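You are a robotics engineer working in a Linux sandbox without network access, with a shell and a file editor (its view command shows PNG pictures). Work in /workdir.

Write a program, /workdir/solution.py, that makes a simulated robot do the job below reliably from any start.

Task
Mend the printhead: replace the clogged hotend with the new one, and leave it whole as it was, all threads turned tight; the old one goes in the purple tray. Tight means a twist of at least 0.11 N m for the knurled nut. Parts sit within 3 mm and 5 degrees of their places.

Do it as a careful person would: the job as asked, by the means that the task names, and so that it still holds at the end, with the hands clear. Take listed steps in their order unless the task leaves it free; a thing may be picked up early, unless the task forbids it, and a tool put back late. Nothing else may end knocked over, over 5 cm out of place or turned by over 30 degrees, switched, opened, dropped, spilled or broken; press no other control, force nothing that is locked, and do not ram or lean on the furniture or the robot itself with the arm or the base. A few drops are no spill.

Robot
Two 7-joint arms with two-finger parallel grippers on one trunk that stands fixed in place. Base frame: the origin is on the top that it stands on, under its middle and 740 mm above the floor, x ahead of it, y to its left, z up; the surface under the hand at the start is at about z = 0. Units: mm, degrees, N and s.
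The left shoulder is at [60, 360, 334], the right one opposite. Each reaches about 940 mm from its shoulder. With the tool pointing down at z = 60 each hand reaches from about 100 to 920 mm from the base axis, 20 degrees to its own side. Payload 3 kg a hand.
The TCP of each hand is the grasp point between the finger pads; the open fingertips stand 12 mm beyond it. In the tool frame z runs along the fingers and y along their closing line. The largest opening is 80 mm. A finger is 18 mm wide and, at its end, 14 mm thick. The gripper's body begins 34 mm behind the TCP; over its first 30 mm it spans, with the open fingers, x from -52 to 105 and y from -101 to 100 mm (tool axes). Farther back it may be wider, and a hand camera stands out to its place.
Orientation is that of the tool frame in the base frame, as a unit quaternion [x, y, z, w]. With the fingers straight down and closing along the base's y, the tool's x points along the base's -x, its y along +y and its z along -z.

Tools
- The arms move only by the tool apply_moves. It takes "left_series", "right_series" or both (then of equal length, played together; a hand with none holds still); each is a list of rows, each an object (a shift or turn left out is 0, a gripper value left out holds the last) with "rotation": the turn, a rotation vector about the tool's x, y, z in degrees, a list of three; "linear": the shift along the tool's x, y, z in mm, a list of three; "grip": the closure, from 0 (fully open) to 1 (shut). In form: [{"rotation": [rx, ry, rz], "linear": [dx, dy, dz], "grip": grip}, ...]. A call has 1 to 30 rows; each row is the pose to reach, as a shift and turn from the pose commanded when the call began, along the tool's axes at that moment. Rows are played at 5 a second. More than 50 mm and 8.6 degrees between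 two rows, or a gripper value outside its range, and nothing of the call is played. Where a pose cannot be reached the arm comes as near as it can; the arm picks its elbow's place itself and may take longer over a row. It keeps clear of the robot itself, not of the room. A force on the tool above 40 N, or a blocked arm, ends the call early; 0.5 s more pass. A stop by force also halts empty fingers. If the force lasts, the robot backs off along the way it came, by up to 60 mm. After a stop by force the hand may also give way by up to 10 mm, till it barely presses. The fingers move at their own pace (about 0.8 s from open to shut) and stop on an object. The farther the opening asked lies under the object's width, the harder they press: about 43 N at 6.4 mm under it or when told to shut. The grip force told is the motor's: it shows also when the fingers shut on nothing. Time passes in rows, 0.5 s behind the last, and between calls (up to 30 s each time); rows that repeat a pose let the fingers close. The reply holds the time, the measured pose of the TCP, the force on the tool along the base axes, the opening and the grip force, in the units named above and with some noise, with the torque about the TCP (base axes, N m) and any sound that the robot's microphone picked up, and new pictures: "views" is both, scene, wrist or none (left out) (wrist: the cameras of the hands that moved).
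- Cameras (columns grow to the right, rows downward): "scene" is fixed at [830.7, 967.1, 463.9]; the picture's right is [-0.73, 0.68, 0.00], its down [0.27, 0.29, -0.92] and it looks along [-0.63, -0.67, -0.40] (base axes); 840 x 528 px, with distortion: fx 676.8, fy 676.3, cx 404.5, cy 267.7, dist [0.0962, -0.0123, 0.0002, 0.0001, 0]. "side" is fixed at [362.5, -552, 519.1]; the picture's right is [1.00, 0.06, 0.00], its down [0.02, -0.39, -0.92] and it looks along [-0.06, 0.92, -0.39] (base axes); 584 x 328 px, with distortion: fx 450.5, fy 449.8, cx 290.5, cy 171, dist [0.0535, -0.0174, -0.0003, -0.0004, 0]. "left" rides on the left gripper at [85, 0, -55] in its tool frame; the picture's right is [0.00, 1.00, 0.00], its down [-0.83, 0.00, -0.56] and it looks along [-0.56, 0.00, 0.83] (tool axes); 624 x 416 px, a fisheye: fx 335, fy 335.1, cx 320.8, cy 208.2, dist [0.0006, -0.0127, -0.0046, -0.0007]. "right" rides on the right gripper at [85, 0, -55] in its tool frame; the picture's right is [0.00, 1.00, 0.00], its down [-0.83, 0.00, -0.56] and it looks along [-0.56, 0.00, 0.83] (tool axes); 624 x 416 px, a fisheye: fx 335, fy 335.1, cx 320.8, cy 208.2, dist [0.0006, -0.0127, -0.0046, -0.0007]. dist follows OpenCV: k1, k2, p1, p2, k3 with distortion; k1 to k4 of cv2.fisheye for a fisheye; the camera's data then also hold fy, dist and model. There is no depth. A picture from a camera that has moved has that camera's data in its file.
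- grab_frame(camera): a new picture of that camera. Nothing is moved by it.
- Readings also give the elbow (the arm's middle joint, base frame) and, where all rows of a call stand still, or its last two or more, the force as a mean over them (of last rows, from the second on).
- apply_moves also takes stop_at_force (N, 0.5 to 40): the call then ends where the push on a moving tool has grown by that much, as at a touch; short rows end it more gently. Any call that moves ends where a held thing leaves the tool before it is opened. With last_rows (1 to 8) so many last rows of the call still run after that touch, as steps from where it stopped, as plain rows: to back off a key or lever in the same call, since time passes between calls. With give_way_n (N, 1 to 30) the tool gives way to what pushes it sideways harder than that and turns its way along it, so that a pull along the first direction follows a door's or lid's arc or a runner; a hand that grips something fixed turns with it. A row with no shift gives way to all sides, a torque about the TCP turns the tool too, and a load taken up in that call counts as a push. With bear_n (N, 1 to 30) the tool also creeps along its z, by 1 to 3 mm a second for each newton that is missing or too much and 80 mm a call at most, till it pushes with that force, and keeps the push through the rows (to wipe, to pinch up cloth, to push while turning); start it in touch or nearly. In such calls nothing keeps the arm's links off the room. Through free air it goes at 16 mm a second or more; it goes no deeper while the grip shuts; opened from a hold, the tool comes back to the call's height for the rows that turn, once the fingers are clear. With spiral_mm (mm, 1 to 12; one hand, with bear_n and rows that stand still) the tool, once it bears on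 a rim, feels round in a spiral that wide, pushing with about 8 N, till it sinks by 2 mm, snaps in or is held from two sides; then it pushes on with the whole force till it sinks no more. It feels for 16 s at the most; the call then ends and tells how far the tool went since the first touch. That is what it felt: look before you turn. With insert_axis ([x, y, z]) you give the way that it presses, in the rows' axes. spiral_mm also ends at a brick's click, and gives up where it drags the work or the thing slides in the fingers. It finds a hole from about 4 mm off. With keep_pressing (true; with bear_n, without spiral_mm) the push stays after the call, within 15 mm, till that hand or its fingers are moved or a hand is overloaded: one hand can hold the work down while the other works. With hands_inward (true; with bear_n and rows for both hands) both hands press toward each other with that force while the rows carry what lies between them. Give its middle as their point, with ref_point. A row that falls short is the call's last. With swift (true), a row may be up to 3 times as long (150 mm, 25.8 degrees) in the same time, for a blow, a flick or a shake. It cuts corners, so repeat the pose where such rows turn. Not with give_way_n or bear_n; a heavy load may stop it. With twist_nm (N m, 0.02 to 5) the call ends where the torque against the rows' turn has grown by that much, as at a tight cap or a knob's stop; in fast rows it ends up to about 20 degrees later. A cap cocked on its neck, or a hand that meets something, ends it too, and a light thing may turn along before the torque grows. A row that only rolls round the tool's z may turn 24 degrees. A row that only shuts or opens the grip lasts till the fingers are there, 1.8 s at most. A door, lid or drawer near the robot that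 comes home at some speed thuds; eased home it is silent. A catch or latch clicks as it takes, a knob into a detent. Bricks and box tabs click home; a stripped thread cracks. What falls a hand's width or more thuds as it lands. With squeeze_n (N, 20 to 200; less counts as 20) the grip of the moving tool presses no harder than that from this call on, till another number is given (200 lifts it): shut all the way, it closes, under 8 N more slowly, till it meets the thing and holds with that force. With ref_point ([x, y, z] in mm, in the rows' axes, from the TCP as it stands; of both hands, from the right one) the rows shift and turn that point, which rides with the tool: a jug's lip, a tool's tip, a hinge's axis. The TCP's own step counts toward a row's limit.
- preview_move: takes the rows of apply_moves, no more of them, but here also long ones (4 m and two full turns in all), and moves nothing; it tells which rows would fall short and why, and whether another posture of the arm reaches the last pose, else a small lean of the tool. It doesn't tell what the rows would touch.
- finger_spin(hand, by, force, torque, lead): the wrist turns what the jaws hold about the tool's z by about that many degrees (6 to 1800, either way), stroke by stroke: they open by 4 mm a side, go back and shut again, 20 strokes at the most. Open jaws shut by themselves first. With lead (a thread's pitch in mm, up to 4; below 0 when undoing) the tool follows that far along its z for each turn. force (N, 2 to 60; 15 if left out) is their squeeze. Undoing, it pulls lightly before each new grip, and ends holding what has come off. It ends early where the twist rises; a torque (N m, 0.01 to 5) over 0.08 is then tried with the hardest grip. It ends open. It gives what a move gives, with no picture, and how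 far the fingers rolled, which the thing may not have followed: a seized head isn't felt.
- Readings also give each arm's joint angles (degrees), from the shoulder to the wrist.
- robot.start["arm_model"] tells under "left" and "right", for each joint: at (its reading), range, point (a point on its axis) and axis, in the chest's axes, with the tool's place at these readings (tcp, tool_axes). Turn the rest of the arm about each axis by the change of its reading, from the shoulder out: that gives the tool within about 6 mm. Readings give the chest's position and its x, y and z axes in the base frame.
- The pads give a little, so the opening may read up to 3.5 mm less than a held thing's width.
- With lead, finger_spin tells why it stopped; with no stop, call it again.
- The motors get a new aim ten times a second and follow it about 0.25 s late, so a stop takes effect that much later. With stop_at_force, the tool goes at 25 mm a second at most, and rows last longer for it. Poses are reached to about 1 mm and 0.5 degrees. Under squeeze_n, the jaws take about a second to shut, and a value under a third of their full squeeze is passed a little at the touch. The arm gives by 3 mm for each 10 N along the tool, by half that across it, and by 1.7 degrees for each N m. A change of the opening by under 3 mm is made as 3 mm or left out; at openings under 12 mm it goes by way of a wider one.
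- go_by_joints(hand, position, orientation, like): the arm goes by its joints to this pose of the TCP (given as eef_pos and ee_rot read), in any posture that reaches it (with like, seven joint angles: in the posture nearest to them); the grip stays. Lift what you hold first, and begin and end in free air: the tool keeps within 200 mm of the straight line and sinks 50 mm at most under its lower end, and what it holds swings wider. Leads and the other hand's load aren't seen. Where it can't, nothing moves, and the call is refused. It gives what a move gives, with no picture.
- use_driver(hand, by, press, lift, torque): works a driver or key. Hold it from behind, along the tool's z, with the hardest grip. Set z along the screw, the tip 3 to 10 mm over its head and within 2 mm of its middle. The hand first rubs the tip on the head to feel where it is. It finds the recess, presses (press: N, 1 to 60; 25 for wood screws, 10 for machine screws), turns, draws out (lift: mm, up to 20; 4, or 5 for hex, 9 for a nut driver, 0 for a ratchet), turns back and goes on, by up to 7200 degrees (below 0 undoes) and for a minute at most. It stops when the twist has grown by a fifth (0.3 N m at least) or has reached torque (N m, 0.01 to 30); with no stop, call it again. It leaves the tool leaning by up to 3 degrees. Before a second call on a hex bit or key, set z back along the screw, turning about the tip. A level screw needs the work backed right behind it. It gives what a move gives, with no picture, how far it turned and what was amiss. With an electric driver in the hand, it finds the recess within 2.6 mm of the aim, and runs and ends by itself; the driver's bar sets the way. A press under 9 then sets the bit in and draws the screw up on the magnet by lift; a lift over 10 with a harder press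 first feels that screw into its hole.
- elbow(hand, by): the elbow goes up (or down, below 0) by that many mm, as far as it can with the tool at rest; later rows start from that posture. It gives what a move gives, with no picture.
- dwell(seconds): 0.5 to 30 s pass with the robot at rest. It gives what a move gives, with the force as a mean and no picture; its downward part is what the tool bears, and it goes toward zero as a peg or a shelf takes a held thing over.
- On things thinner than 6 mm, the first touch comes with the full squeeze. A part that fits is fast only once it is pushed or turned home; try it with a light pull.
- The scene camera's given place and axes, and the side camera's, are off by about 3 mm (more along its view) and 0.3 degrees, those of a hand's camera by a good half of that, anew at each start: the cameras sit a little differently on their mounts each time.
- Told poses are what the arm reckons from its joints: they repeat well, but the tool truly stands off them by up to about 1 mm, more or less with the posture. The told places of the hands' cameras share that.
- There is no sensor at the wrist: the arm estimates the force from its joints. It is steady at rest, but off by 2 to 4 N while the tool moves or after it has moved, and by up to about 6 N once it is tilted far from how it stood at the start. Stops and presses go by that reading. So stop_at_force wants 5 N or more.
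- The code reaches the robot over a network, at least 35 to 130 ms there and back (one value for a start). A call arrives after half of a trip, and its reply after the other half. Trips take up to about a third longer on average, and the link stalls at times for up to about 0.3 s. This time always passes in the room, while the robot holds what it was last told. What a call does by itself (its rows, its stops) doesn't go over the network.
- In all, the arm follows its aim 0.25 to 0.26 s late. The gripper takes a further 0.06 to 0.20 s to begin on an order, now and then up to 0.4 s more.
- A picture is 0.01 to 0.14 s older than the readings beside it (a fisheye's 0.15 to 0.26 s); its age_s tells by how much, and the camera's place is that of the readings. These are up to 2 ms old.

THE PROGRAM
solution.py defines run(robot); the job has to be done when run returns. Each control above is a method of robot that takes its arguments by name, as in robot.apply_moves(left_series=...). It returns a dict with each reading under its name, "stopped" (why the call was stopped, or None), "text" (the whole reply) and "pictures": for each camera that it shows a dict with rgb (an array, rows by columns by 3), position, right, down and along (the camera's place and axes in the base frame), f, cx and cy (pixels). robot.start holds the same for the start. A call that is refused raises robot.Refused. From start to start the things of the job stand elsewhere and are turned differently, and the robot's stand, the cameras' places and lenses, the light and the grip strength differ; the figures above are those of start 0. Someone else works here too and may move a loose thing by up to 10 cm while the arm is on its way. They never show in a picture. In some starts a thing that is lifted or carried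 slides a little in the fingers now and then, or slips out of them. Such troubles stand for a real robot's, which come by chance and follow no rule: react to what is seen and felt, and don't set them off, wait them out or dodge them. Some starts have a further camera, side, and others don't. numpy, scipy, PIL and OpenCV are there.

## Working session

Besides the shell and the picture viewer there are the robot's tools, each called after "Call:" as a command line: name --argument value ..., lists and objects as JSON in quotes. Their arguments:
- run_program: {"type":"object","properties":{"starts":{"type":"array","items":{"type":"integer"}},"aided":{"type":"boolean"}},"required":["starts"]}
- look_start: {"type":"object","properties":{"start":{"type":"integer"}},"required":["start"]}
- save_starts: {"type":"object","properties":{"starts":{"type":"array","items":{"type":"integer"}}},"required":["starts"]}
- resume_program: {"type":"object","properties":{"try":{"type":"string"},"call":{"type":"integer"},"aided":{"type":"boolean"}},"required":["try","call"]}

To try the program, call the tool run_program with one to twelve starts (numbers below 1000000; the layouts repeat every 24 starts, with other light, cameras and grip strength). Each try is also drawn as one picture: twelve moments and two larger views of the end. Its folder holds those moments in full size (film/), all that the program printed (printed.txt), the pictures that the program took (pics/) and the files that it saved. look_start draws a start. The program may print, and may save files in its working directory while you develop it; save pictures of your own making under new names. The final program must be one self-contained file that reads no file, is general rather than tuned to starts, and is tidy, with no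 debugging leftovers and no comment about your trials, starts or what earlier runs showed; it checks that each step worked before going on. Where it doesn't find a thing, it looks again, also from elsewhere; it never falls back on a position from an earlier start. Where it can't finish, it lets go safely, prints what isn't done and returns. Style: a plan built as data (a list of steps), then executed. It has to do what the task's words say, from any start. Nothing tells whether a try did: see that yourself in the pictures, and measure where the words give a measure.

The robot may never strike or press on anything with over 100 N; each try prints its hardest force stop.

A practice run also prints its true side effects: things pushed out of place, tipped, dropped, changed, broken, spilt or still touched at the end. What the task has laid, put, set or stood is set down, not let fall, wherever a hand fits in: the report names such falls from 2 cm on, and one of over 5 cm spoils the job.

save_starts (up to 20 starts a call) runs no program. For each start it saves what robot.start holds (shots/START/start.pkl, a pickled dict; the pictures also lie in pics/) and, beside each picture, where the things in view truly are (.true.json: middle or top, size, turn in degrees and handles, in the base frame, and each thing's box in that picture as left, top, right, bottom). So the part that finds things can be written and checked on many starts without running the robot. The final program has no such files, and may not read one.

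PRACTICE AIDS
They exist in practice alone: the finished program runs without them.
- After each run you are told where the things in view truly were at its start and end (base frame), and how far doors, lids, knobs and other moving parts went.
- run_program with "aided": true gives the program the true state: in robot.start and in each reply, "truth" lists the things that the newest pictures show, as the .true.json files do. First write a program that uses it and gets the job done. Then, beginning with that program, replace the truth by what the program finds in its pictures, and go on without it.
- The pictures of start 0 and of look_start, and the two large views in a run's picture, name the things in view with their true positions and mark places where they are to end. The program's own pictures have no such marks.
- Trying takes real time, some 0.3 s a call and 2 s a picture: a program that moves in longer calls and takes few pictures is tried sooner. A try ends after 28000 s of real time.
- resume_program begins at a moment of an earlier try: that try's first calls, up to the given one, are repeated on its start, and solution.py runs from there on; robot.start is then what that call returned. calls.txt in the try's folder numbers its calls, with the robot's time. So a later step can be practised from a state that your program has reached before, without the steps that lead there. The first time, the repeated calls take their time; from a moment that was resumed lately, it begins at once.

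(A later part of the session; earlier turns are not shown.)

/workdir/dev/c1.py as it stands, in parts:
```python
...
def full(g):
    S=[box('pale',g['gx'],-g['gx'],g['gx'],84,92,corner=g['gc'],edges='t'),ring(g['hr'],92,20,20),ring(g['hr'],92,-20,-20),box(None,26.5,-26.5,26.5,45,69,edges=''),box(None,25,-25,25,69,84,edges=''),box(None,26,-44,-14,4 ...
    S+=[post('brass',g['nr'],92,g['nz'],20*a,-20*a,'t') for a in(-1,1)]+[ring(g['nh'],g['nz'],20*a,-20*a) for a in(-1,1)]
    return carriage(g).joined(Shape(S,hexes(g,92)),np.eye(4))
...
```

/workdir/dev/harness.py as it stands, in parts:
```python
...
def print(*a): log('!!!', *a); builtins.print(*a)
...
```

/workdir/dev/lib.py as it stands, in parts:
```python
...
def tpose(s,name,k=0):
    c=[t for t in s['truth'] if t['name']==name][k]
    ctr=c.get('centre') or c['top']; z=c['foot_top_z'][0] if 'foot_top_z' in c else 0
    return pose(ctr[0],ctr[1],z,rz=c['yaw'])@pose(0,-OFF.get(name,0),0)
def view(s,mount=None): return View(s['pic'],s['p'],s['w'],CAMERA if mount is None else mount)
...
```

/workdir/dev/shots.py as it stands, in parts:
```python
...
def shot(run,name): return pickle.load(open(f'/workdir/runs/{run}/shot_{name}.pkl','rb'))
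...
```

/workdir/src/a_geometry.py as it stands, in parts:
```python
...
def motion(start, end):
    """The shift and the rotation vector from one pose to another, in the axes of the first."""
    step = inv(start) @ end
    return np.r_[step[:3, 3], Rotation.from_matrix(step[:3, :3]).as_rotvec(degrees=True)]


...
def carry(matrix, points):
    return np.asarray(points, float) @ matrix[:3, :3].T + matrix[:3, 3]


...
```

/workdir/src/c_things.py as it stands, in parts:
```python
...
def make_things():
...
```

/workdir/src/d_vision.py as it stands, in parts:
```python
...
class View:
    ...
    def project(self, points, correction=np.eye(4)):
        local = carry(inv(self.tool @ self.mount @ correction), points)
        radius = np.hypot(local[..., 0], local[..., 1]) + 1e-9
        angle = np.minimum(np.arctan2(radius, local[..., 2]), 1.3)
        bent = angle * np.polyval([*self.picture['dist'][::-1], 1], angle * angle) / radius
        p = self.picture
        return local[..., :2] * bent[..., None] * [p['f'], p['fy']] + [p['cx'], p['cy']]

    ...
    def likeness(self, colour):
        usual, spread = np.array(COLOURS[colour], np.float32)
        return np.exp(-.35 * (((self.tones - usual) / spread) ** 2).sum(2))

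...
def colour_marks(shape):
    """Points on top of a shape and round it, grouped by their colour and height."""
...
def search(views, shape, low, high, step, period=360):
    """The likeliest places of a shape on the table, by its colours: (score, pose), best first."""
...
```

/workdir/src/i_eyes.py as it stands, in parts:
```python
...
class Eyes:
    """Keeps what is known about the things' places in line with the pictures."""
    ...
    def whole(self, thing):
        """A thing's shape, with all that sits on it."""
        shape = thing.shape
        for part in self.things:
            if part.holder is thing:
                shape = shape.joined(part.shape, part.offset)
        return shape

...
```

```bash
cd /workdir; cat dev/shots.py | head -50; cat src/d_vision.py
```

```text
import sys,pickle,cv2,numpy as np
def shot(run,name): return pickle.load(open(f'/workdir/runs/{run}/shot_{name}.pkl','rb'))
def sheet(ims,names,cols,out='/tmp/m.png'):
    ims=[np.ascontiguousarray(i) for i in ims]
    for i,n in zip(ims,names): cv2.putText(i,str(n),(4,16),0,0.55,(255,255,0),1)
    h=max(i.shape[0] for i in ims); w=max(i.shape[1] for i in ims)
    W=np.zeros((h*((len(ims)+cols-1)//cols),w*cols,3),np.uint8)
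    for k,i in enumerate(ims): W[k//cols*h:k//cols*h+i.shape[0],k%cols*w:k%cols*w+i.shape[1]]=i
    cv2.imwrite(out,W[...,::-1])
def gam(im,g=0.65): return (255*(im/255.)**g).astype(np.uint8)
if __name__=='__main__':
    run,cols,sc,crop=sys.argv[1:5]; x0,y0,x1,y1=map(int,crop.split(','))
    names=sys.argv[5:]
    ims=[cv2.resize(gam(shot(n.split(':')[0] if ':' in n else run,n.split(':')[-1])['pic']['rgb'][y0:y1,x0:x1]),None,fx=float(sc),fy=float(sc),interpolation=cv2.INTER_CUBIC) for n in names]
    sheet(ims,names,int(cols))
# -------------------------------------------------------------------------------------- vision

CAMERA = pose(85, 0, -55, rz=90) @ pose(rx=-34.2)
FINGER_LINE = .69  # below this share of its height, a picture shows the hand itself

# Log red over green, log green over blue and log brightness, each less that of the wooden top:
# the usual value and its spread.
COLOURS = {
    'wood': ((0, -.01, -.1), (.045, .08, .5)),
    'pale': ((-.12, -.18, -.1), (.05, .06, .5)),
    'steel': ((-.15, -.29, -.5), (.06, .08, .45)),
    'dark': ((-.18, -.32, -1.2), (.07, .09, .45)),
    'black': ((-.14, -.28, -1.85), (.09, .12, .55)),
    'green': ((-.26, -.14, -.85), (.08, .1, .5)),
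    'brass': ((.09, .6, -.5), (.1, .22, .65)),
    'blue': ((-.57, -.87, -.6), (.17, .22, .6)),
    'orange': ((.5, .5, -.5), (.16, .24, .6)),
    'red': ((.76, -.05, -.75), (.2, .17, .6)),
    'purple': ((.28, -1.1, -.6), (.19, .3, .6)),
}


def gripper(opening):
    """Fingers and palm in the tool frame."""
    solids = [box(None, 24, -103, 103, -100, -33)]
    for side in (-1, 1):
        for half_x, inner, outer, back, front in ((11, 1.5, 17, -9, 14), (13, 2, 32, -40, -8)):
            solids.append(box(None, half_x, *sorted(side * (opening / 2 + np.array([inner, outer]))), back, front))
    return Shape(solids)


class View:
    """One picture of a hand camera, with the pose of the tool that took it."""

    def __init__(self, picture, tcp, opening, mount):
        self.picture, self.mount = picture, mount
        self.tool = pose(*tcp)
        self.tool[:3, :3] = np.array([picture['right'], picture['down'], picture['along']]).T @ CAMERA[:3, :3].T
        self.image = cv2.GaussianBlur(picture['rgb'].astype(np.float32), (0, 0), .6)
        self.blinds = [(gripper(opening), self.tool)]
        logs = np.log(cv2.GaussianBlur(self.image, (0, 0), .8) + 8)
        self.tones = np.dstack([logs[..., 0] - logs[..., 1], logs[..., 1] - logs[..., 2], logs.mean(2)])
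        some = self.tones[::3, ::3].reshape(-1, 3)
        wood = some[((some > (.07, .2, 4.5)) & (some < (.27, .46, 6))).all(1)]
        self.tones -= np.median(wood, axis=0) if len(wood) > .02 * len(some) else (.15, .32, 4.9)

    @property
    def eye(self):
        return (self.tool @ self.mount)[:3, 3]

    def project(self, points, correction=np.eye(4)):
        local = carry(inv(self.tool @ self.mount @ correction), points)
        radius = np.hypot(local[..., 0], local[..., 1]) + 1e-9
        angle = np.minimum(np.arctan2(radius, local[..., 2]), 1.3)
        bent = angle * np.polyval([*self.picture['dist'][::-1], 1], angle * angle) / radius
        p = self.picture
        return local[..., :2] * bent[..., None] * [p['f'], p['fy']] + [p['cx'], p['cy']]

    def shows(self, points):
        pixels = self.project(points)
        seen = ((pixels > 5) & (pixels < np.array(self.image.shape[1::-1]) - 6)).all(-1)
        for shape, place in self.blinds:
            seen &= ~shape.hides(carry(inv(place), points), carry(inv(place), self.eye))
        return seen

    def silhouette(self, solids):
        mask = np.zeros(self.image.shape[:2], np.uint8)
        for solid in solids:
            heights = np.linspace(solid.bottom, solid.top, 6)
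            outline = carry(solid.frame, [(*point, z) for point in solid.rim[::4] for z in heights])
            outline = outline[carry(inv(self.tool @ self.mount), outline)[:, 2] > 30]
            if len(outline):
                cv2.fillConvexPoly(mask, cv2.convexHull(self.project(outline).astype(np.int32)), 1)
        return mask

    def likeness(self, colour):
        usual, spread = np.array(COLOURS[colour], np.float32)
        return np.exp(-.35 * (((self.tones - usual) / spread) ** 2).sum(2))

    def spread_out(self, image, grid):
        """The image's values where a grid of points shows in it, and how well each point is seen."""
        rows, columns = image.shape
        clear = np.ones((rows, columns), np.float32)
        clear[int(FINGER_LINE * rows):] = 0
        pixels = self.project(grid).astype(np.float32)
        values, seen = (cv2.remap(layer, pixels[..., 0], pixels[..., 1], cv2.INTER_LINEAR) for layer in (image, clear))
        rays = self.eye - grid
        return values, seen * np.maximum(rays[..., 2], 0) ** 2 / dot(rays, rays) ** 2

    def contrast(self, pixels, normals, offsets):
        """How fast the colour changes along each normal, at offsets half a pixel apart."""
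        steps = np.r_[offsets[0] - .5, offsets, offsets[-1] + .5]
        profile = 0
        for aside in (-.7, 0, .7):
            at = (pixels + aside * normals[:, ::-1] * [1, -1])[:, None] + steps[:, None] * normals[:, None]
            at = at.astype(np.float32)
            profile = profile + cv2.remap(self.image, at[..., 0], at[..., 1], cv2.INTER_CUBIC) / 3
        return norm(profile[:, 2:] - profile[:, :-2], axis=2)


def sight(view, shape, place, free):
    """Where the shape's edges should show, their normals, and how they move with each unknown."""
    edges = shape.edges(carry(inv(place), view.eye))
    edges = edges[view.shows(carry(place, edges[:, :3]))]
    points = carry(place, edges[:, :3])
    pixels = view.project(points)
    normals = unit(view.project(carry(place, edges[:, :3] + .2 * edges[:, 3:])) - pixels)[:, ::-1] * [1, -1]
    slopes = []
    for k in free:
        nudge = pose(*np.eye(6)[k % 6] * .01)
        moved = view.project(carry(place @ nudge, edges[:, :3])) if k < 6 else view.project(points, nudge)
        slopes.append(dot(moved - pixels, normals) / .01)
    return pixels, normals, np.array(slopes).T


def snap(views, shape, guess, spans):
    """The pose within `spans` of the guess at which most edges meet a contrast, and its score."""
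    free = np.flatnonzero(spans)
    total, count, trials = 0, 0, None
    for view in views:
        pixels, normals, slopes = sight(view, shape, guess, free)
        if len(pixels) < 10:
            continue
        if trials is None:
            travel = np.percentile(np.abs(slopes), 80, axis=0) * np.array(spans)[free]
            trials = np.array(list(itertools.product(*(
                np.linspace(-span, span, 2 * int(np.clip(far / 1.3, 1, 11)) + 1)
                for span, far in zip(np.array(spans)[free], travel)))), np.float32)
        reach = int(np.abs(slopes).max(0) @ np.array(spans)[free]) + 6
        contrast = np.sqrt(view.contrast(pixels, normals, np.arange(-reach, reach + .1, .5)))
        ridge = ndimage.gaussian_filter1d(contrast, 1) - ndimage.gaussian_filter1d(contrast, 7)
        index = np.rint(2 * (trials @ slopes.T.astype(np.float32) + reach)).astype(int)
        total = total + np.minimum(ridge, 1.5)[np.arange(len(pixels)), index].sum(1)
        count += len(pixels)
    if not count:
        return guess, 0.
    step = np.zeros(6)
    step[free] = trials[total.argmax()]
    return guess @ pose(*step), total.max() / count


def fit(views, shape, guess, slack):
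    """Lay the shape's edges on those in the pictures; returns the pose and the share that agrees.

    `slack` is how far each of the pose's six numbers may be off the guess; with six more numbers,
    the camera's place on its mount is found as well.
    """
    slack = np.array(slack, float)
    free = np.flatnonzero(slack)
    place, moved, share = guess, np.zeros(len(free)), 0.
    for reach in (3.5, 2.5, 2, 1.5, 1.5):
        offsets = np.arange(-reach - .5, reach + .6, .5)
        slopes, misses, strengths = [], [], []
        for view in views:
            pixels, normals, slope = sight(view, shape, place, free)
            if len(pixels) < 10:
                continue
            contrast = view.contrast(pixels, normals, offsets)
            before, middle, after = contrast[:, :-2], contrast[:, 1:-1], contrast[:, 2:]
            peaks = (middle >= before) * (middle > after) * middle
            best = np.arange(len(pixels)), (peaks * np.exp(-.8 * (offsets[1:-1] / reach) ** 2)).argmax(1)
            bend = np.minimum((before - 2 * middle + after)[best], -1e-6)
            slopes.append(slope)
            misses.append(offsets[1:-1][best[1]] + np.clip(.25 * (before - after)[best] / bend, -.25, .25))
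            strengths.append(np.clip((peaks[best] - 3) / 10, 0, 1))
        if not slopes:
            return guess, 0.
        slope, miss, strength = np.vstack(slopes), np.hstack(misses), np.hstack(strengths)
        change, prior = np.zeros(len(free)), slack[free] ** -2
        for _ in range(8):
            weight = 4 * strength / (1 + (4 * (miss - slope @ change) / reach) ** 2) ** 2
            change = np.linalg.solve(np.diag(prior) + slope.T @ (slope * weight[:, None]),
                                     slope.T @ (weight * miss) - prior * moved)
        moved += change
        step = np.zeros(12)
        step[free] = change
        place = place @ pose(*step[:6])
        for view in views:
            view.mount = view.mount @ pose(*step[6:])
        share = ((np.abs(miss - slope @ change) < .7) & (strength > .15)).mean()
    return place, share


def ground(low, high, step, z=0.):
    """A level grid of points."""
    x, y = np.meshgrid(np.arange(low[0], high[0], step), np.arange(low[1], high[1], step), indexing='ij')
    return np.dstack([x, y, np.full(x.shape, z)])


def colour_marks(shape):
    """Points on top of a shape and round it, grouped by their colour and height."""
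    corners = np.vstack([carry(s.frame, np.c_[s.rim, np.full(len(s.rim), z)])
                         for s in shape.solids for z in (s.bottom, s.top)])
    low, high = corners.min(0), corners.max(0)
    step = np.sqrt(np.prod((high - low)[:2])) / 9
    points = ground(low + step / 2, high, step).reshape(-1, 3)
    owners = [None] * len(points)
    for solid in shape.solids:
        middle = carry(solid.frame, [0, 0, (solid.top + solid.bottom) / 2])
        top = middle[2] + (solid.top - solid.bottom) / 2 * abs(solid.frame[2, 2])
        for k in np.flatnonzero(solid.distance(points + middle * UP) < 0):
            if solid.colour and (owners[k] is None or top >= owners[k][1] - .5):
                owners[k] = solid.colour, round(top)
    marks = {owner: points[[o == owner for o in owners], :2] for owner in set(owners) if owner}
    outward = circle(np.arange(0, 360, 15))
    marks['wood', 4] = (low + high)[:2] / 2 + np.clip(1.4 * outward, -1, 1) * ((high - low)[:2] / 2 + 9)
    return marks


def search(views, shape, low, high, step, period=360):
    """The likeliest places of a shape on the table, by its colours: (score, pose), best first."""
    marks = colour_marks(shape)
    rim = int(max(norm(points, axis=1).max() for points in marks.values()) / step) + 2
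    maps = {}
    for colour in {colour for colour, _ in marks}:
        layers = [view.likeness(colour) for view in views]
        for height in (height for other, height in marks if other == colour):
            grid = ground(np.array(low) - rim * step, np.array(high) + rim * step, step, height)
            values, weights = np.array([v.spread_out(layer, grid) for v, layer in zip(views, layers)]).swapaxes(0, 1)
            maps[colour, height] = ((values * weights).sum(0) / (weights.sum(0) + 1e-9)).astype(np.float32)
    rows, columns = grid.shape[0] - 2 * rim, grid.shape[1] - 2 * rim
    yaws, scores = np.arange(0, max(period, 1), 10), []
    for yaw in yaws:
        logs = []
        for key, points in marks.items():
            cells = rim + np.rint(points @ pose(rz=yaw)[:2, :2].T / step).astype(int)
            logs.append(np.log(sum(maps[key][i:i + rows, j:j + columns] for i, j in cells) / len(cells) + .03))
        scores.append(np.exp(np.average(logs, axis=0, weights=[len(points) ** .5 for points in marks.values()])))
    scores, turns, found = np.max(scores, 0), np.argmax(scores, 0), []
    for _ in range(3):
        i, j = np.unravel_index(scores.argmax(), scores.shape)
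        found.append((scores[i, j], pose(*grid[i + rim, j + rim, :2], rz=yaws[turns[i, j]])))
        scores[max(i - rim, 0):i + rim, max(j - rim, 0):j + rim] = 0
    return found
```

```bash
cd /workdir; python3 dev/shots.py 017_start164 2 1 0,0,624,416 3 6 7 8 17 18
```

```text
(no output)
```

View /tmp/m.png

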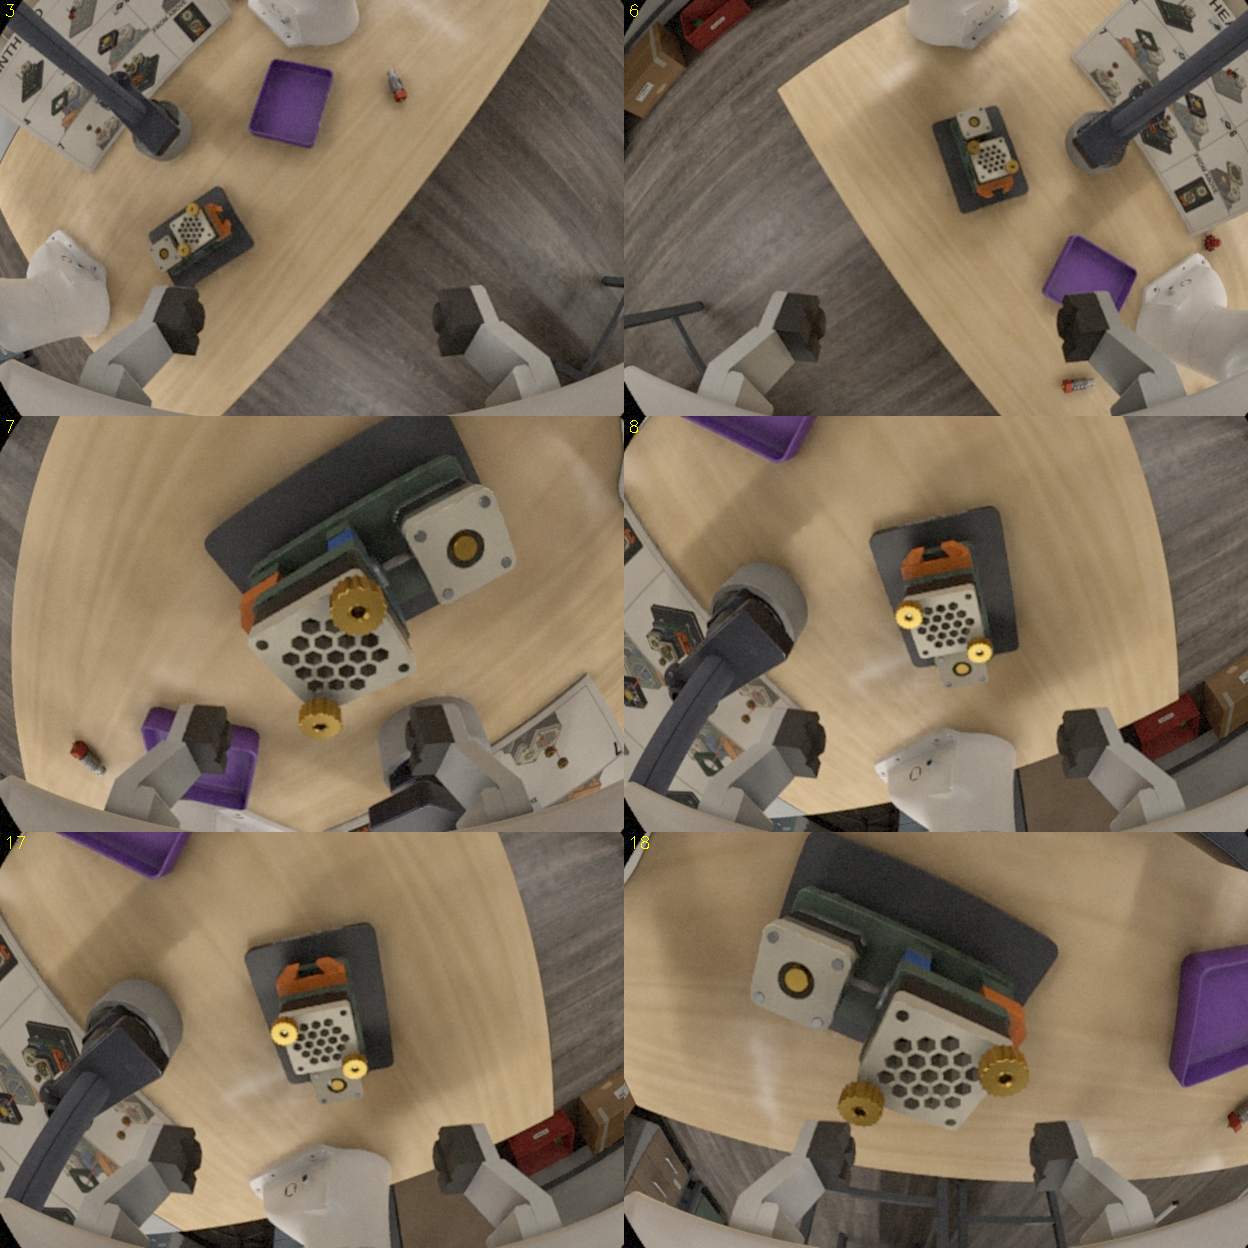

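```bash
cd /workdir/dev; cat > v1.py <<'E'
from lib import *
th=make_things(); E=Eyes(th)
for p in th.values():
    if p.seat is not None and p.name!='new hotend': p.holder,p.offset=th['carriage'],p.seat
S=E.whole(th['carriage']); marks=colour_marks(S); print({k:len(v) for k,v in marks.items()})
for run,ns in (('017_start164',(3,6,7,8,9,10,17,18)),('017_start148',(4,5,7,8)),('017_start149',(5,6,7,8)),('017_start145',(5,6,7,8))):
  for n in ns:
    s=shot(run,n); v=view(s)
    try: H=tpose(s,'head carriage')
    except Exception: continue
    f=search([v],S,H[:2,3]-150,H[:2,3]+150,6)
    o=[]
    for (c,z),pts in sorted(marks.items()):
        P=carry(H,np.c_[pts,np.full(len(pts),z)]); px=v.project(P).round().astype(int); ok=(px[:,0]>=0)&(px[:,0]<624)&(px[:,1]>=0)&(px[:,1]<287); px=px[ok]
        o.append('%s%d %.2f'%(c,z,v.likeness(c)[px[:,1],px[:,0]].mean())+str(np.median(v.tones[px[:,1],px[:,0]],0).round(2))*(c in('dark','pale') and z in (13,92)) if len(px) else c+' -')
    print(run[-3:],n,'%.2f'%f[0][0],motion(H,f[0][1])[[0,1,5]].round(),'2nd %.2f'%f[1][0],*o)
E
python3 v1.py
```

```text
{('orange', 59): 4, ('steel', 45): 1, ('green', 31): 12, ('dark', 13): 44, ('pale', 92): 10, ('pale', 66): 6, ('brass', 104): 3, ('wood', 4): 24}
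164 3 0.48 [ 2. -6. -3.] 2nd 0.20 brass104 0.53 dark13 0.59[-0.14 -0.29 -1.34] green31 0.16 orange59 0.59 pale66 0.53 pale92 0.51[-0.12 -0.12 -0.76] steel45 0.00 wood4 0.66
164 6 0.47 [-6. -2. -3.] 2nd 0.19 brass104 0.65 dark13 0.51[-0.16 -0.29 -1.4 ] green31 0.22 orange59 0.45 pale66 0.70 pale92 0.66[-0.12 -0.17 -0.48] steel45 0.00 wood4 0.65
164 7 0.40 [-6. -2. -3.] 2nd 0.13 brass104 0.48 dark13 0.44[-0.15 -0.21 -1.21] green31 0.27 orange59 0.02 pale66 0.81 pale92 0.39[-0.11 -0.15 -0.41] steel45 0.01 wood4 0.55
164 8 0.49 [ 2. -6. -3.] 2nd 0.23 brass104 0.24 dark13 0.63[-0.16 -0.3  -1.07] green31 0.14 orange59 0.52 pale66 0.56 pale92 0.33[-0.08 -0.07 -1.25] steel45 0.41 wood4 0.58
164 9 0.43 [-4. -7. -3.] 2nd 0.20 brass104 0.60 dark13 0.44[-0.15 -0.28 -1.28] green31 0.09 orange59 0.59 pale66 0.69 pale92 0.40[-0.09 -0.1  -0.75] steel45 0.07 wood4 0.54
164 10 0.53 [ 2. -6. -3.] 2nd 0.19 brass104 0.58 dark13 0.62[-0.16 -0.3  -1.17] green31 0.16 orange59 0.61 pale66 0.58 pale92 0.38[-0.11 -0.09 -0.85] steel45 0.09 wood4 0.57
164 17 0.49 [ 2. -6. -3.] 2nd 0.23 brass104 0.26 dark13 0.62[-0.17 -0.3  -1.08] green31 0.14 orange59 0.47 pale66 0.57 pale92 0.33[-0.09 -0.06 -1.21] steel45 0.39 wood4 0.59
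164 18 0.47 [-0. -0. -3.] 2nd 0.14 brass104 0.55 dark13 0.49[-0.16 -0.27 -1.17] green31 0.37 orange59 0.26 pale66 0.65 pale92 0.56[-0.11 -0.16 -0.47] steel45 0.52 wood4 0.38
148 4 0.47 [ 0.  0. -8.] 2nd 0.19 brass104 0.60 dark13 0.60[-0.17 -0.3  -0.92] green31 0.35 orange59 0.03 pale66 0.77 pale92 0.77[-0.13 -0.17 -0.3 ] steel45 0.11 wood4 0.75
148 5 0.62 [0. 0. 2.] 2nd 0.19 brass104 0.64 dark13 0.62[-0.18 -0.34 -1.22] green31 0.26 orange59 0.82 pale66 0.92 pale92 0.66[-0.13 -0.18 -0.48] steel45 0.52 wood4 0.76
148 7 0.38 [-2.  8. -8.] 2nd 0.12 brass104 0.87 dark13 0.62[-0.18 -0.32 -0.98] green31 0.27 orange59 0.00 pale66 0.87 pale92 0.43[-0.13 -0.19 -0.16] steel45 0.00 wood4 0.70
148 8 0.50 [0. 0. 2.] 2nd 0.21 brass104 0.54 dark13 0.52[-0.18 -0.31 -1.1 ] green31 0.11 orange59 0.86 pale66 0.86 pale92 0.52[-0.12 -0.14 -0.44] steel45 0.13 wood4 0.57
149 5 0.48 [ 0.  0. -8.] 2nd 0.21 brass104 0.56 dark13 0.57[-0.16 -0.27 -1.12] green31 0.26 orange59 0.15 pale66 0.79 pale92 0.93[-0.12 -0.18 -0.24] steel45 0.01 wood4 0.80
149 6 0.60 [0. 0. 2.] 2nd 0.23 brass104 0.65 dark13 0.56[-0.16 -0.29 -0.85] green31 0.34 orange59 0.57 pale66 0.74 pale92 0.72[-0.12 -0.16 -0.31] steel45 0.18 wood4 0.74
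149 7 0.38 [2. 6. 2.] 2nd 0.21 brass104 0.48 dark13 0.56[-0.19 -0.32 -1.01] green31 0.20 orange59 0.00 pale66 0.70 pale92 0.72[-0.13 -0.19  0.12] steel45 0.12 wood4 0.63
149 8 0.49 [-2. -6. -8.] 2nd 0.18 brass104 0.53 dark13 0.46[-0.18 -0.3  -0.92] green31 0.46 orange59 0.31 pale66 0.59 pale92 0.39[-0.1  -0.1  -0.99] steel45 0.03 wood4 0.68
145 5 0.66 [ 0.  0. -3.] 2nd 0.24 brass104 0.58 dark13 0.72[-0.17 -0.29 -1.14] green31 0.45 orange59 0.70 pale66 0.76 pale92 0.88[-0.11 -0.18 -0.21] steel45 0.24 wood4 0.80
145 6 0.50 [0. 0. 7.] 2nd 0.21 brass104 0.61 dark13 0.40[-0.15 -0.26 -1.03] green31 0.55 orange59 0.23 pale66 0.71 pale92 0.84[-0.12 -0.16 -0.07] steel45 0.63 wood4 0.45
145 7 0.42 [ 0.  0. -3.] 2nd 0.17 brass104 0.67 dark13 0.62[-0.17 -0.3  -0.98] green31 0.30 orange59 0.00 pale66 0.77 pale92 0.59[-0.1  -0.14 -0.41] steel45 0.03 wood4 0.65
145 8 0.48 [-2. -6. -3.] 2nd 0.22 brass104 0.36 dark13 0.45[-0.15 -0.29 -1.12] green31 0.28 orange59 0.38 pale66 0.78 pale92 0.52[-0.1  -0.15 -0.02] steel45 0.22 wood4 0.58
```

```bash
cd /workdir/dev; python3 g1.py '015*' '017*' | cut -c1-200; cut -c1-120 ../runs/016_start52/probe.txt; sed 's/; short by[^)]*)/)/g; s/the arm would meet//g; s/row [0-9]*://g' ../runs/016_start76/probe.txt | cut -c1-260
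```

```text
mastH mastA ocolH ocolA othH othA colH colA own
120 REF l [ 34 -66 -79 166 -74  70 -49] [326. 511. 156.] end [99 99 99 99 99 99 99 99 36] path [99 99 99 99 99 99 99 99 36]
120 REF l [  34  -66  -79  166  -74   70 -139] [326. 511. 156.] end [99 99 99 99 99 99 99 99 36] path [99 99 99 99 99 99 99 99 36]
120 REF l [  34  -88  -79  166  -74   70 -139] [373. 480. 219.] end [99 99 99 99 99 99 99 99 36] path [99 99 99 99 99 99 99 99 36]
120 REF l [  34  -66  -79  166  -74   70 -109] [326. 511. 156.] end [99 99 99 99 99 99 99 99 36] path [99 99 99 99 99 99 99 99 36]
120 REF l [  34  -66  -79  166  -74   70 -169] [326. 511. 156.] end [99 99 99 99 99 99 99 99 36] path [99 99 99 99 99 99 99 99 36]
120 REF l [  34  -76  -79  166  -74   70 -169] [350. 495. 182.] end [99 99 99 99 99 99 99 99 36] path [99 99 99 99 99 99 99 99 36]
120 REF l [ 34 -66 -79 166 -74  70 -79] [326. 511. 156.] end [99 99 99 99 99 99 99 99 36] path [99 99 99 99 99 99 99 99 36]
120 REF l [  34  -82  -78  165  -73   66 -118] [377. 491. 217.] end [99 99 99 99 99 99 99 99 42] path [99 99 99 99 99 99 99 99 42]
120 REF l [  34  -74  -78  165  -73   66 -122] [362. 501. 192.] end [99 99 99 99 99 99 99 99 42] path [99 99 99 99 99 99 99 99 42]
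120 REF r [  59   31   20   81  -17   58 -112] [272. 356. 325.] end [99 99 99 99 51 25 99 99 99] path [99 99 99 99 51 25 99 99 99]
120 REF r [  62   45   20   80  -17   58 -114] [226. 350. 158.] end [99 99 50 33 19 39 99 99 99] path [99 99 50 33 19 38 99 99 99]
120 accepted min [222 123  63  54  43  51 145  90  34 222  86  53  52  31  47 129  90  34]
122 REF r [  79   35    0   95    0   50 -109] [191. 311. 155.] end [99 99 25 29 15 24 99 99 99] path [99 99 25 29 15 24 99 99 99]
122 accepted min [156 143  13  51  31  32 341 196 313 156 143  13  51  15  23 266 196 258]
124 accepted min [304 248 293 380 222 248 334 199 294 304 248 293 380 222 248 334 198 294]
127 REF l [  43  -73  -80  168  -77   76 -179] [336. 456. 154.] end [99 99 99 99 99 99 99 89 24] path [99 99 99 99 99 99 99 89 24]
127 REF l [  44  -82  -80  167  -75   73 -179] [367. 430. 186.] end [99 99 99 99 99 99 99 95 30] path [99 99 99 99 99 99 99 95 30]
127 accepted min [304 119 293 380 222 248 153 105  44 304  90 293 380 222 248 148 105  44]
132 REF r [ 75  41  -7  45   6  72 -94] [312. 405. 471.] end [99 99 99 99 99 58 99 99 99] path [99 99 99 99 99 58 99 99 99]
132 REF r [ 75  63  -7  45   6  72 -94] [310. 398. 159.] end [99 99 99 63 87 33 99 99 99] path [99 99 99 63 87 33 99 99 99]
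132 REF r [  75   41   -7   45    6   72 -124] [312. 405. 471.] end [99 99 99 99 99 58 99 99 99] path [99 99 99 99 99 58 99 99 99]
132 REF r [  75   63   -7   45    6   72 -124] [310. 398. 159.] end [99 99 99 63 87 33 99 99 99] path [99 99 99 63 87 33 99 99 99]
132 REF r [ 75  41  -6  45   6  72 -64] [304. 408. 470.] end [99 99 99 99 70 53 99 99 99] path [99 99 99 99 70 53 99 99 99]
132 REF r [ 75  63  -6  45   6  72 -64] [302. 401. 159.] end [99 99 99 58 82 28 99 99 99] path [99 99 99 58 82 28 99 99 99]
132 REF r [  75   41   -6   45    6   72 -154] [304. 408. 470.] end [99 99 99 99 99 53 99 99 99] path [99 99 99 99 99 53 99 99 99]
132 REF r [  75   63   -6   45    6   72 -154] [302. 401. 159.] end [99 99 99 58 82 28 99 99 99] path [99 99 99 58 82 28 99 99 99]
132 REF r [ 75  41  -7  45   6  72 -34] [312. 405. 471.] end [99 99 99 99 63 58 99 99 99] path [99 99 99 99 63 58 99 99 99]
132 REF r [ 75  63  -7  45   6  72 -34] [310. 398. 159.] end [99 99 88 63 75 33 99 99 99] path [99 99 88 63 75 33 99 99 99]
132 REF r [ 75  58  -7  45   6  72 -34] [314. 410. 229.] end [99 99 90 89 45 37 99 99 99] path [99 99 90 89 45 37 99 99 99]
132 REF r [75 41 -7 45  6 72 -4] [312. 405. 471.] end [99 99 99 99 78 58 99 99 99] path [99 99 99 99 78 58 99 99 99]
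132 REF r [75 63 -7 45  6 72 -4] [310. 398. 159.] end [99 99 98 63 74 33 99 99 99] path [99 99 98 63 74 33 99 99 99]
132 REF r [71 57  1 46  1 70 -2] [314. 415. 236.] end [99 99 99 98 45 42 99 99 99] path [99 99 99 98 45 42 99 99 99]
132 accepted min [301 141 123 131  76  63  79 132  61 301 141 123 131  75  61  79 132  61]
137 REF r [ 49  18  36 131   2  26  31] [ 90. 202. 159.] end [93 65 36 99 28 99 99 99 99] path [86 65 36 99 28 99 99 99 99]
137 REF r [ 92  17  -5 125   2  38  36] [ 90. 200. 154.] end [96 60 26 99 23 80 99 99 99] path [96 60 25 99 23 80 99 99 99]
137 REF r [ 86  15   1 130  24  28  16] [ 81. 203. 157.] end [91 55 36 99 27 90 99 99 99] path [58 39 36 99 27 90 99 99 99]
137 REF r [ 89  18  -1 128  12  28  25] [ 76. 209. 140.] end [92 49 33 99 37 85 99 99 99] path [58 39 33 99 28 85 99 99 99]
137 accepted min [ 44  39  38 135  28  86 320 198 283  44  39  38 134  28  86 213 198 210]
139 REF r [  62   37   17   93    9   60 -119] [171. 292. 156.] end [99 99 25 56 47 45 99 99 99] path [99 99 25 56 10 26 99 99 99]
139 REF r [  84   35  -11   92   27   65 -129] [182. 290. 172.] end [99 99 43 57 44 28 99 99 99] path [99 99 41 57 23 28 99 99 99]
139 REF r [  96   39  -25   91   37   67 -134] [172. 295. 156.] end [99 80 26 35 48 23 99 99 99] path [99 80 26 35 32 21 99 99 99]
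139 REF r [  38   47   47   93  -16   61 -104] [173. 290. 155.] end [99 99 27 81 51 71 99 99 99] path [99 99 27 77 45 50 99 99 99]
139 accepted min [115 113  36  62  23  31  83 161  54 115 113  29  62  18  27  83 161  54]
140 accepted min [ 50  79  95  56  67  60 277 177 171  50  79  86  51  59  57 267 177 171]
145 accepted min [ 30  39  36 146  26 119 194 108 133  30  35  34 146  26 119 194 108 133]
148 accepted min [264 248 289 377 216 241 243 177 168 264 248 289 377 216 241 243 177 168]
149 REF l [  86   26  -59  130 -106  -21   46] [457.  30. 155.] end [99 99 99 99 99 99 99 99 99] path [99 99 99 99 99 99 99 99 99]
149 REF l [  86   -5  -60  139 -125  -24   35] [384.  45. 266.] end [99 99 99 99 99 99 99 99 99] path [99 99 99 99 99 99 99 99 99]
149 accepted min [ 45  35  66 137  56 109  95 119 107  34  35  40 135  39 109  95 119 106]
164 accepted min [ 65  85 155 249 134 145 179 128 143  65  85 155 249 134 145 179 128 143]
('normal', 180) joints (np.int64(276), [24.0, -44.0, -61.0, 174.0, -56.0, 48.0, -143.0]) rows [(155, 275, "row 20: the a
('normal', 135) joints (np.int64(260), [-75.0, -80.0, 79.0, 174.0, 78.0, 81.0, 87.0]) rows [(155, 262, 'row 22: joint 4 
('normal', 90) joints (np.int64(276), [-64.0, -44.0, 62.0, 174.0, 56.0, 47.0, 53.0]) rows [(155, 262, 'row 22: joint 4 a
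('normal', 45) joints (np.int64(284), [-57.0, -36.0, 51.0, 174.0, 46.0, 39.0, 15.0]) rows [(155, 262, 'row 22: joint 4 a
('normal', 0) joints (np.int64(276), [-64.0, -44.0, 62.0, 174.0, 57.0, 48.0, -37.0]) rows [(155, 262, 'row 22: joint 4 a
('normal', -45) joints (np.int64(284), [18.0, -35.0, -52.0, 174.0, -45.0, 40.0, -15.0]) rows [(155, 262, 'row 22: joint 
('normal', -90) joints (np.int64(276), [-65.0, -44.0, 62.0, 174.0, 56.0, 48.0, -127.0]) rows [(155, 262, 'row 22: joint 
('normal', -135) joints (np.int64(284), [18.0, -35.0, -52.0, 174.0, -46.0, 40.0, -105.0]) rows [(155, 262, 'row 22: join
('flip', 180) joints (np.int64(170), [-142.0, 24.0, 136.0, 169.0, 149.0, -33.0, 44.0]) rows [(155, 166, "  the robot's body), (106, 196, "  the robot's body), (60, 150, "  the robot's body), (21, 150, "  the robot's body)]
('flip', 135) joints (np.int64(170), [-141.0, 24.0, 135.0, 169.0, 149.0, -33.0, -1.0]) rows [(155, 166, "  the robot's body), (106, 196, "  the robot's body), (60, 171, "  the robot's body), (21, 176, "  the robot's body)]
('flip', 90) joints (np.int64(178), [-138.0, 23.0, 132.0, 167.0, 148.0, -33.0, -46.0]) rows [(155, 171, "  the robot's body), (106, 201, "  the robot's body), (60, 201, "  the robot's body), (21, 201, "  the robot's body)]
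('flip', 45) joints (np.int64(178), [-139.0, 23.0, 132.0, 167.0, 149.0, -33.0, -92.0]) rows [(155, 176, "  the robot's body), (106, 196, "  the robot's body), (60, 166, "  the robot's body), (21, 171, "  the robot's body)]
('flip', 0) joints (np.int64(170), [-142.0, 24.0, 136.0, 169.0, 149.0, -33.0, -136.0]) rows [(155, 166, "  the robot's body), (106, 196, "  the robot's body), (60, 206, "  the robot's body), (21, 206, "  the robot's body)]
('flip', -45) joints (np.int64(170), [-142.0, 24.0, 136.0, 169.0, 149.0, -33.0, -181.0]) rows [(155, 166, "  the robot's body), (106, 196, "  the robot's body), (60, 166, "  the robot's body), (21, 166, "  the robot's body)]
('flip', -90) joints (np.int64(170), [-156.0, 18.0, 146.0, 167.0, 160.0, -30.0, 119.0]) rows [(155, 166, "  the robot's body), (106, 201, "  the robot's body), (60, 201, "  the robot's body), (21, 201, "  the robot's body)]
('flip', -135) joints (np.int64(170), [-141.0, 24.0, 135.0, 169.0, 148.0, -33.0, 89.0]) rows [(155, 166, "  the robot's body), (106, 196, "  the robot's body), (60, 155, "  the robot's body), (21, 155, "  the robot's body)]
```

```bash
cd /workdir; sed -n 28,75p runs/015_start132/log.txt | cut -c1-230; grep -n -B6 -A6 REFUSED runs/017_start149/log.txt | cut -c1-230
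```

```text
 29  45.1  0+ 3s r swing<travel<survey [317.9   8.2 430.2] e[-0.2 -0.4  0.2] F [-1 -2 -1] w 80.0 0.0 [ 53   7   2  94   0 119   0]
 30  45.9  0+ 1s r grip<look<survey [318.4   8.2 430.1] n1 e[ 0.2 -0.5  0. ] F [-1 -1 -1] w 80.0 0.1 [ 53   7   2  94   0 119   0]
      pic 6 look<survey<look_round
        sightings carriage [([308.0, 400.0], -110)]
        sightings tray [([86.0, 154.0], 40)]
        sightings new hotend [([180.0, 436.0], -40)]
==== step 1 measure the head after call 31 clock 45.9 real 118
 32  57.1 16+13s r swing<travel<travel [ 517.9 -310.1  438.8] e[-0.  -0.2  0.3] dq[ 6.  0. -7. -0.  0.  0. -0.] F [0 1 0] w 80.0 0.1 [ 12   2  -5  97   0 110   0]
 33  60.0  0+ 4s r swing<travel<travel [ 408.5 -678.2  451.5] e[0.6 0.5 0.1] dq[ 4.  0. -4. -0.  0.  0.  0.] F [1 2 0] w 80.0 0.0 [-39  -3  -3 101   0 101   0]
 34  62.8  0+ 4s r swing<travel<travel [  51.1 -841.5  469.1] e[1.5 0.3 0.5] dq[ 4. -0. -4.  0. -0.  0.  0.] F [0 0 0] w 80.0 0.0 [-87  -8  -3 106   0  92   0]
 35  64.9  0+ 3s r swing<travel<travel [-314.5 -674.6  490.1] e[0.9 0.4 0.1] dq[ 5. -0. -4.  0. -1.  0.  1.] F [ 0 -1  0] w 80.0 0.1 [-135  -13   -4  110   -1   83    1]
 36  68.3  1+ 4s l swing<travel<calibrate [ 155.1 1004.8  550.4] e[-0.7 -0.1 -0.3] dq[ 8.  1. -7.  0. -1. -1.  0.] F [3 3 1] w 80.0 0.2 [-113   -7   30  114   68   26   -4]
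 37  71.4  0+ 5s l swing<travel<calibrate [462.9 712.5 375.2] e[-0.   1.3 -0.3] dq[ 9.  1. -8.  0. -3. -1.  2.] F [2 2 2] w 80.0 0.0 [-99  -2  71 117 137 -30  -7]
 38  73.9  0+ 4s l swing<travel<calibrate [308.6 400.2 132.5] e[0.6 0.2 0.5] F [0 1 1] w 80.0 0.0 [-87  12  86 153 154 -28   2]
 39  74.9  0+ 2s l grip<look<calibrate [308.7 400.2 132.4] n1 e[ 0.6 -0.4 -0.4] F [0 1 0] w 60.2 0.0 [-87  12  86 153 154 -28   2]
      pic 7 look<calibrate<measure_head
        match trial carriage q 0.65 [ 1.06 -5.28 -0.89  0.    0.    4.3 ] true d[-1.2  1.3] dz -0.9 dyaw 0.3 tilt 0
        sightings carriage []
 41  78.2  1+ 4s l swing<travel<calibrate [316.2 526.8 230.1] e[ 0.6 -0.   0.3] F [2 2 0] w 60.2 0.0 [-86 -32  85 153 153 -29   3]
 42  81.5  0+ 4s l swing<travel<calibrate [303.5 473.5 162. ] e[ 0.7  0.  -0.1] dq[ 2.  4.  0.  1. -7. -2.  9.] F [0 2 1] w 60.2 0.0 [ -88   -6   89  155  147  -30 -105]
 43  82.9  0+ 3s l swing<travel<calibrate [302.9 401.  131.9] e[ 0.2  0.2 -0.1] dq[-0.  2.  1.  0. -4. -1.  5.] F [0 1 1] w 60.2 0.0 [ -90   14   90  154  150  -29 -109]
 44  83.6  0+ 1s l grip<look<calibrate [303.  401.2 131.9] n1 e[-0.5  0.1  0.1] F [0 1 1] w 60.2 0.1 [ -90   14   90  154  150  -29 -109]
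      pic 8 look<calibrate<measure_head
        match trial carriage q 0.74 [-0.19  3.49 -0.73  0.    0.    0.14] true d[2.2 0.6] dz -0.7 dyaw 0.4 tilt 0
 46  85.9  1+ 3s l swing<travel<calibrate [303.8 474.4 161.9] e[0.5 0.6 0.1] dq[ 1.  4.  1.  1. -7. -2.  8.] F [1 2 1] w 60.2 0.0 [ -89   -4   91  155  143  -31 -101]
 47  89.7  0+ 6s l swing<travel<calibrate [575.4 553.3 282.7] e[ 0.3  0.3 -0.1] dq[-27.  -0.  27.  -0.  -1.   0.   1.] F [2 1 3] w 60.2 0.0 [-54  -1  37 151  14 -18 -41]
 48  93.5  0+ 7s l swing<travel<calibrate [449.3 517.2 151.5] e[1.6 0.7 0. ] dq[ -97.   -2.  124.   12.  186.   -9. -165.] F [3 0 2] w 60.2 0.0 [ -60    4   54  159   66  -16 -139]
 49  99.5  0+10s l swing<travel<calibrate [331.2 332.8 164.8] e[0.2 0.6 0.4] F [ 2 -2  0] w 60.2 0.0 [  70  -10  -88  154 -153  -28   62]
 50 101.0  0+ 4s l swing<travel<calibrate [306.4 399.8 131.5] e[ 0.3 -0.3 -0.5] F [ 0 -1  0] w 60.2 0.0 [  70   14  -88  154 -150  -29   58]
 51 101.7  0+ 2s l grip<look<calibrate [306.6 400.1 131.9] n1 e[-0.1  0.5  0.1] F [ 0 -1  0] w 60.2 0.1 [  70   14  -89  154 -150  -29   58]
      pic 9 look<calibrate<measure_head
        match trial carriage q 0.58 [ 3.51 -1.53 -1.07  0.    0.   -0.07] true d[-0.2 -2.4] dz -1.1 dyaw 0.4 tilt 0
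        sightings carriage [([306.0, 400.0], -110)]
        match trial carriage q 0.61 [ 3.61 -1.26 -1.07  0.    0.    4.36] true d[-0.2 -2.4] dz -1.1 dyaw 0.4 tilt 0
 53 105.0  1+ 5s l swing<travel<calibrate [329.5 331.  163.3] e[0.5 0.8 0.2] F [ 0 -1  1] w 60.2 0.1 [  71   -8  -90  154 -149  -29   12]
 54 106.8  0+ 4s l swing<travel<calibrate [326.6 328.4 161.9] e[0.6 0.6 0.4] F [1 0 0] w 60.2 0.1 [  72   -7  -90  155 -149  -29  -32]
 55 108.1  0+ 2s l swing<travel<calibrate [303.6 397.7 131.7] e[-0.1  0.6 -0.3] F [-1  0  0] w 60.2 0.0 [  72   14  -90  154 -150  -29  -31]
 56 108.9  0+ 1s l grip<look<calibrate [304.  397.3 132. ] n1 e[ 0.4 -0.1  0. ] F [-1  1  0] w 60.2 0.0 [  72   14  -90  154 -150  -29  -30]
      pic 10 look<calibrate<measure_head
        match trial carriage q 0.59 [-1.86 -2.41 -1.11  0.    0.   -0.08] true d[-2.1  0. ] dz -1.1 dyaw 0.3 tilt 0
        sightings carriage []
        calibrated left [ 0.28 -1.13 -1.99 -0.01  0.27  0.15] table 0.03 true d[ 0.2 -0.2] dz 0.0 dyaw 0.2 tilt 0
 58 113.7  2+ 7s l swing<travel<travel [418.3 665.7 174.7] e[-0.1 -0.1  0.4] F [1 1 1] w 60.2 0.1 [  19    7  -68  143 -113   -1  -23]
 59 116.0  0+ 5s l swing<travel<travel [154.8 939.4 297.6] e[-0.2  0.1  0.6] dq[ 12.   0. -12.   0.   1.  -0.  -0.] F [3 1 1] w 60.2 0.0 [-22   1 -57 132 -74  27 -16]
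 60 118.5  0+ 3s l swing<travel<travel [-199.6  867.5  398.6] e[ 0.2 -1.   0.3] dq[ 5. -0. -5.  0. -1.  0.  0.] F [1 1 0] w 60.2 0.1 [-82  -6 -28 121 -38  56  -7]
 61 120.8  0+ 3s l swing<travel<travel [-315.2  674.8  489.8] e[ 0.2 -0.2 -0.2] dq[ 5.  0. -4. -0. -1.  0.  1.] F [1 1 0] w 60.2 0.2 [-135  -13   -4  109   -1   83    1]
 62 124.0  0+ 5s r swing<travel<calibrate [  88.7 -942.1  505.8] e[-0.2 -0.3 -0.2] dq[-7. -0.  7.  0. -0. -0.  0.] F [ 0 -1  0] w 80.0 0.1 [-90   1   2  94   1  80 -23]
 63 126.6  0+ 3s r swing<travel<calibrate [ 613.4 -736.   506.2] e[ 0.3  0.3 -0.1] F [ 0 -2  0] w 80.0 0.0 [-30  14  -5  77   3  78 -46]
198-194 355.5  0+ 1s l move<straddle<pull_off [ 453.4 -120.1  131.7] n1 e[0.2 0.3 0.2] F [-1  0  0] w 62.3 0.0 [ 46  28   5 112  -4  41 -18]
199-195 360.1  0+10s l feel<straddle<pull_off [ 453.  -120.9   66.6] n19 e[-0.4 -0.4 -4.2] F [-1  1  0] w 62.3 0.1 [ 48  35   3 111  -4  34 -19] stopped in row 19 (left hand): the force on the tool changed by as much as was asked;
200-196 361.1  0+ 3s l grip<close_on<pull_off [ 452.9 -119.7   66.7] n1 e[ 0.7 -0.1 -0.1] F [0 1 0] w 51.4 16.8 [ 47  35   3 111  -4  34 -19]
201-197 364.2  0+11s l feel<pull_off<take_off [ 453.3 -120.   125.8] n13 e[ 0.3  0.2 -0.2] F [ 0  1 -1] w 51.4 16.9 [ 47  28   4 112  -3  40 -19]
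202-199 365.3  0+ 3s l rise<pull_off<take_off [ 452.9 -119.5  154.5] n2 e[ 0.9 -0.   0.5] F [ 0  0 -1] w 51.4 17.1 [ 46  25   4 111  -3  44 -19]
203-200 369.9  3+14s l swing<travel<approach [ 440.4 -134.1  163. ] e[-0.4 -0.1  0.5] F [0 2 0] w 51.1 16.6 [ 59  22  -5 119 -32  31  -4]
204:   REFUSED swing<travel<approach [  86.   26.  -59.  130. -106.  -21.   46.] it found no way there; nothing moved
205:   REFUSED swing<travel<approach [  86.   -5.  -60.  139. -125.  -24.   35.] it found no way there; nothing moved
206-201 373.1  1+ 9s l swing<travel<approach [644.2 -30.6 347. ] e[-0.1 -0.6 -1.2] F [-1  2  3] w 51.1 16.9 [ 35  18   3  99 -31  48   2]
207-202 376.9  0+11s l swing<travel<approach [ 141.4 -220.8  397.6] e[ 0.1  0.3 -0.2] dq[-4. -0.  4.  1.  2. -0. -2.] F [-1  0  0] w 51.1 16.9 [ 95  -7 -23 133 -76  -4  50]
208-203 378.9  0+ 5s l swing<travel<approach [ 149.4 -138.8  236.8] e[-0.1 -0.9  0.4] dq[ 4. -0. -4.  1.  3. -0. -4.] F [-1  2  2] w 51.1 17.0 [ 88   2 -24 142 -94 -14  53]
209-204 380.2  0+ 3s l swing<travel<approach [198.3 -79.  118.6] e[ 0.1 -0.2  0.6] F [-1  0  0] w 51.1 16.9 [ 103   16  -40  139 -114   -7   42]
210-205 382.7  0+ 7s l swing<travel<approach [128.1  98.6 104.5] e[ 0.1 -0.5 -0.5] F [-2  0  1] w 51.1 16.6 [ 125   15  -58  150 -150  -25   59]
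211-207 383.5  0+ 2s l move<lower<set_down [128.3  98.7 104.6] n1 e[0.1 0.5 0.4] F [-2 -1  1] w 51.1 17.1 [ 125   15  -58  150 -150  -25   59]
```

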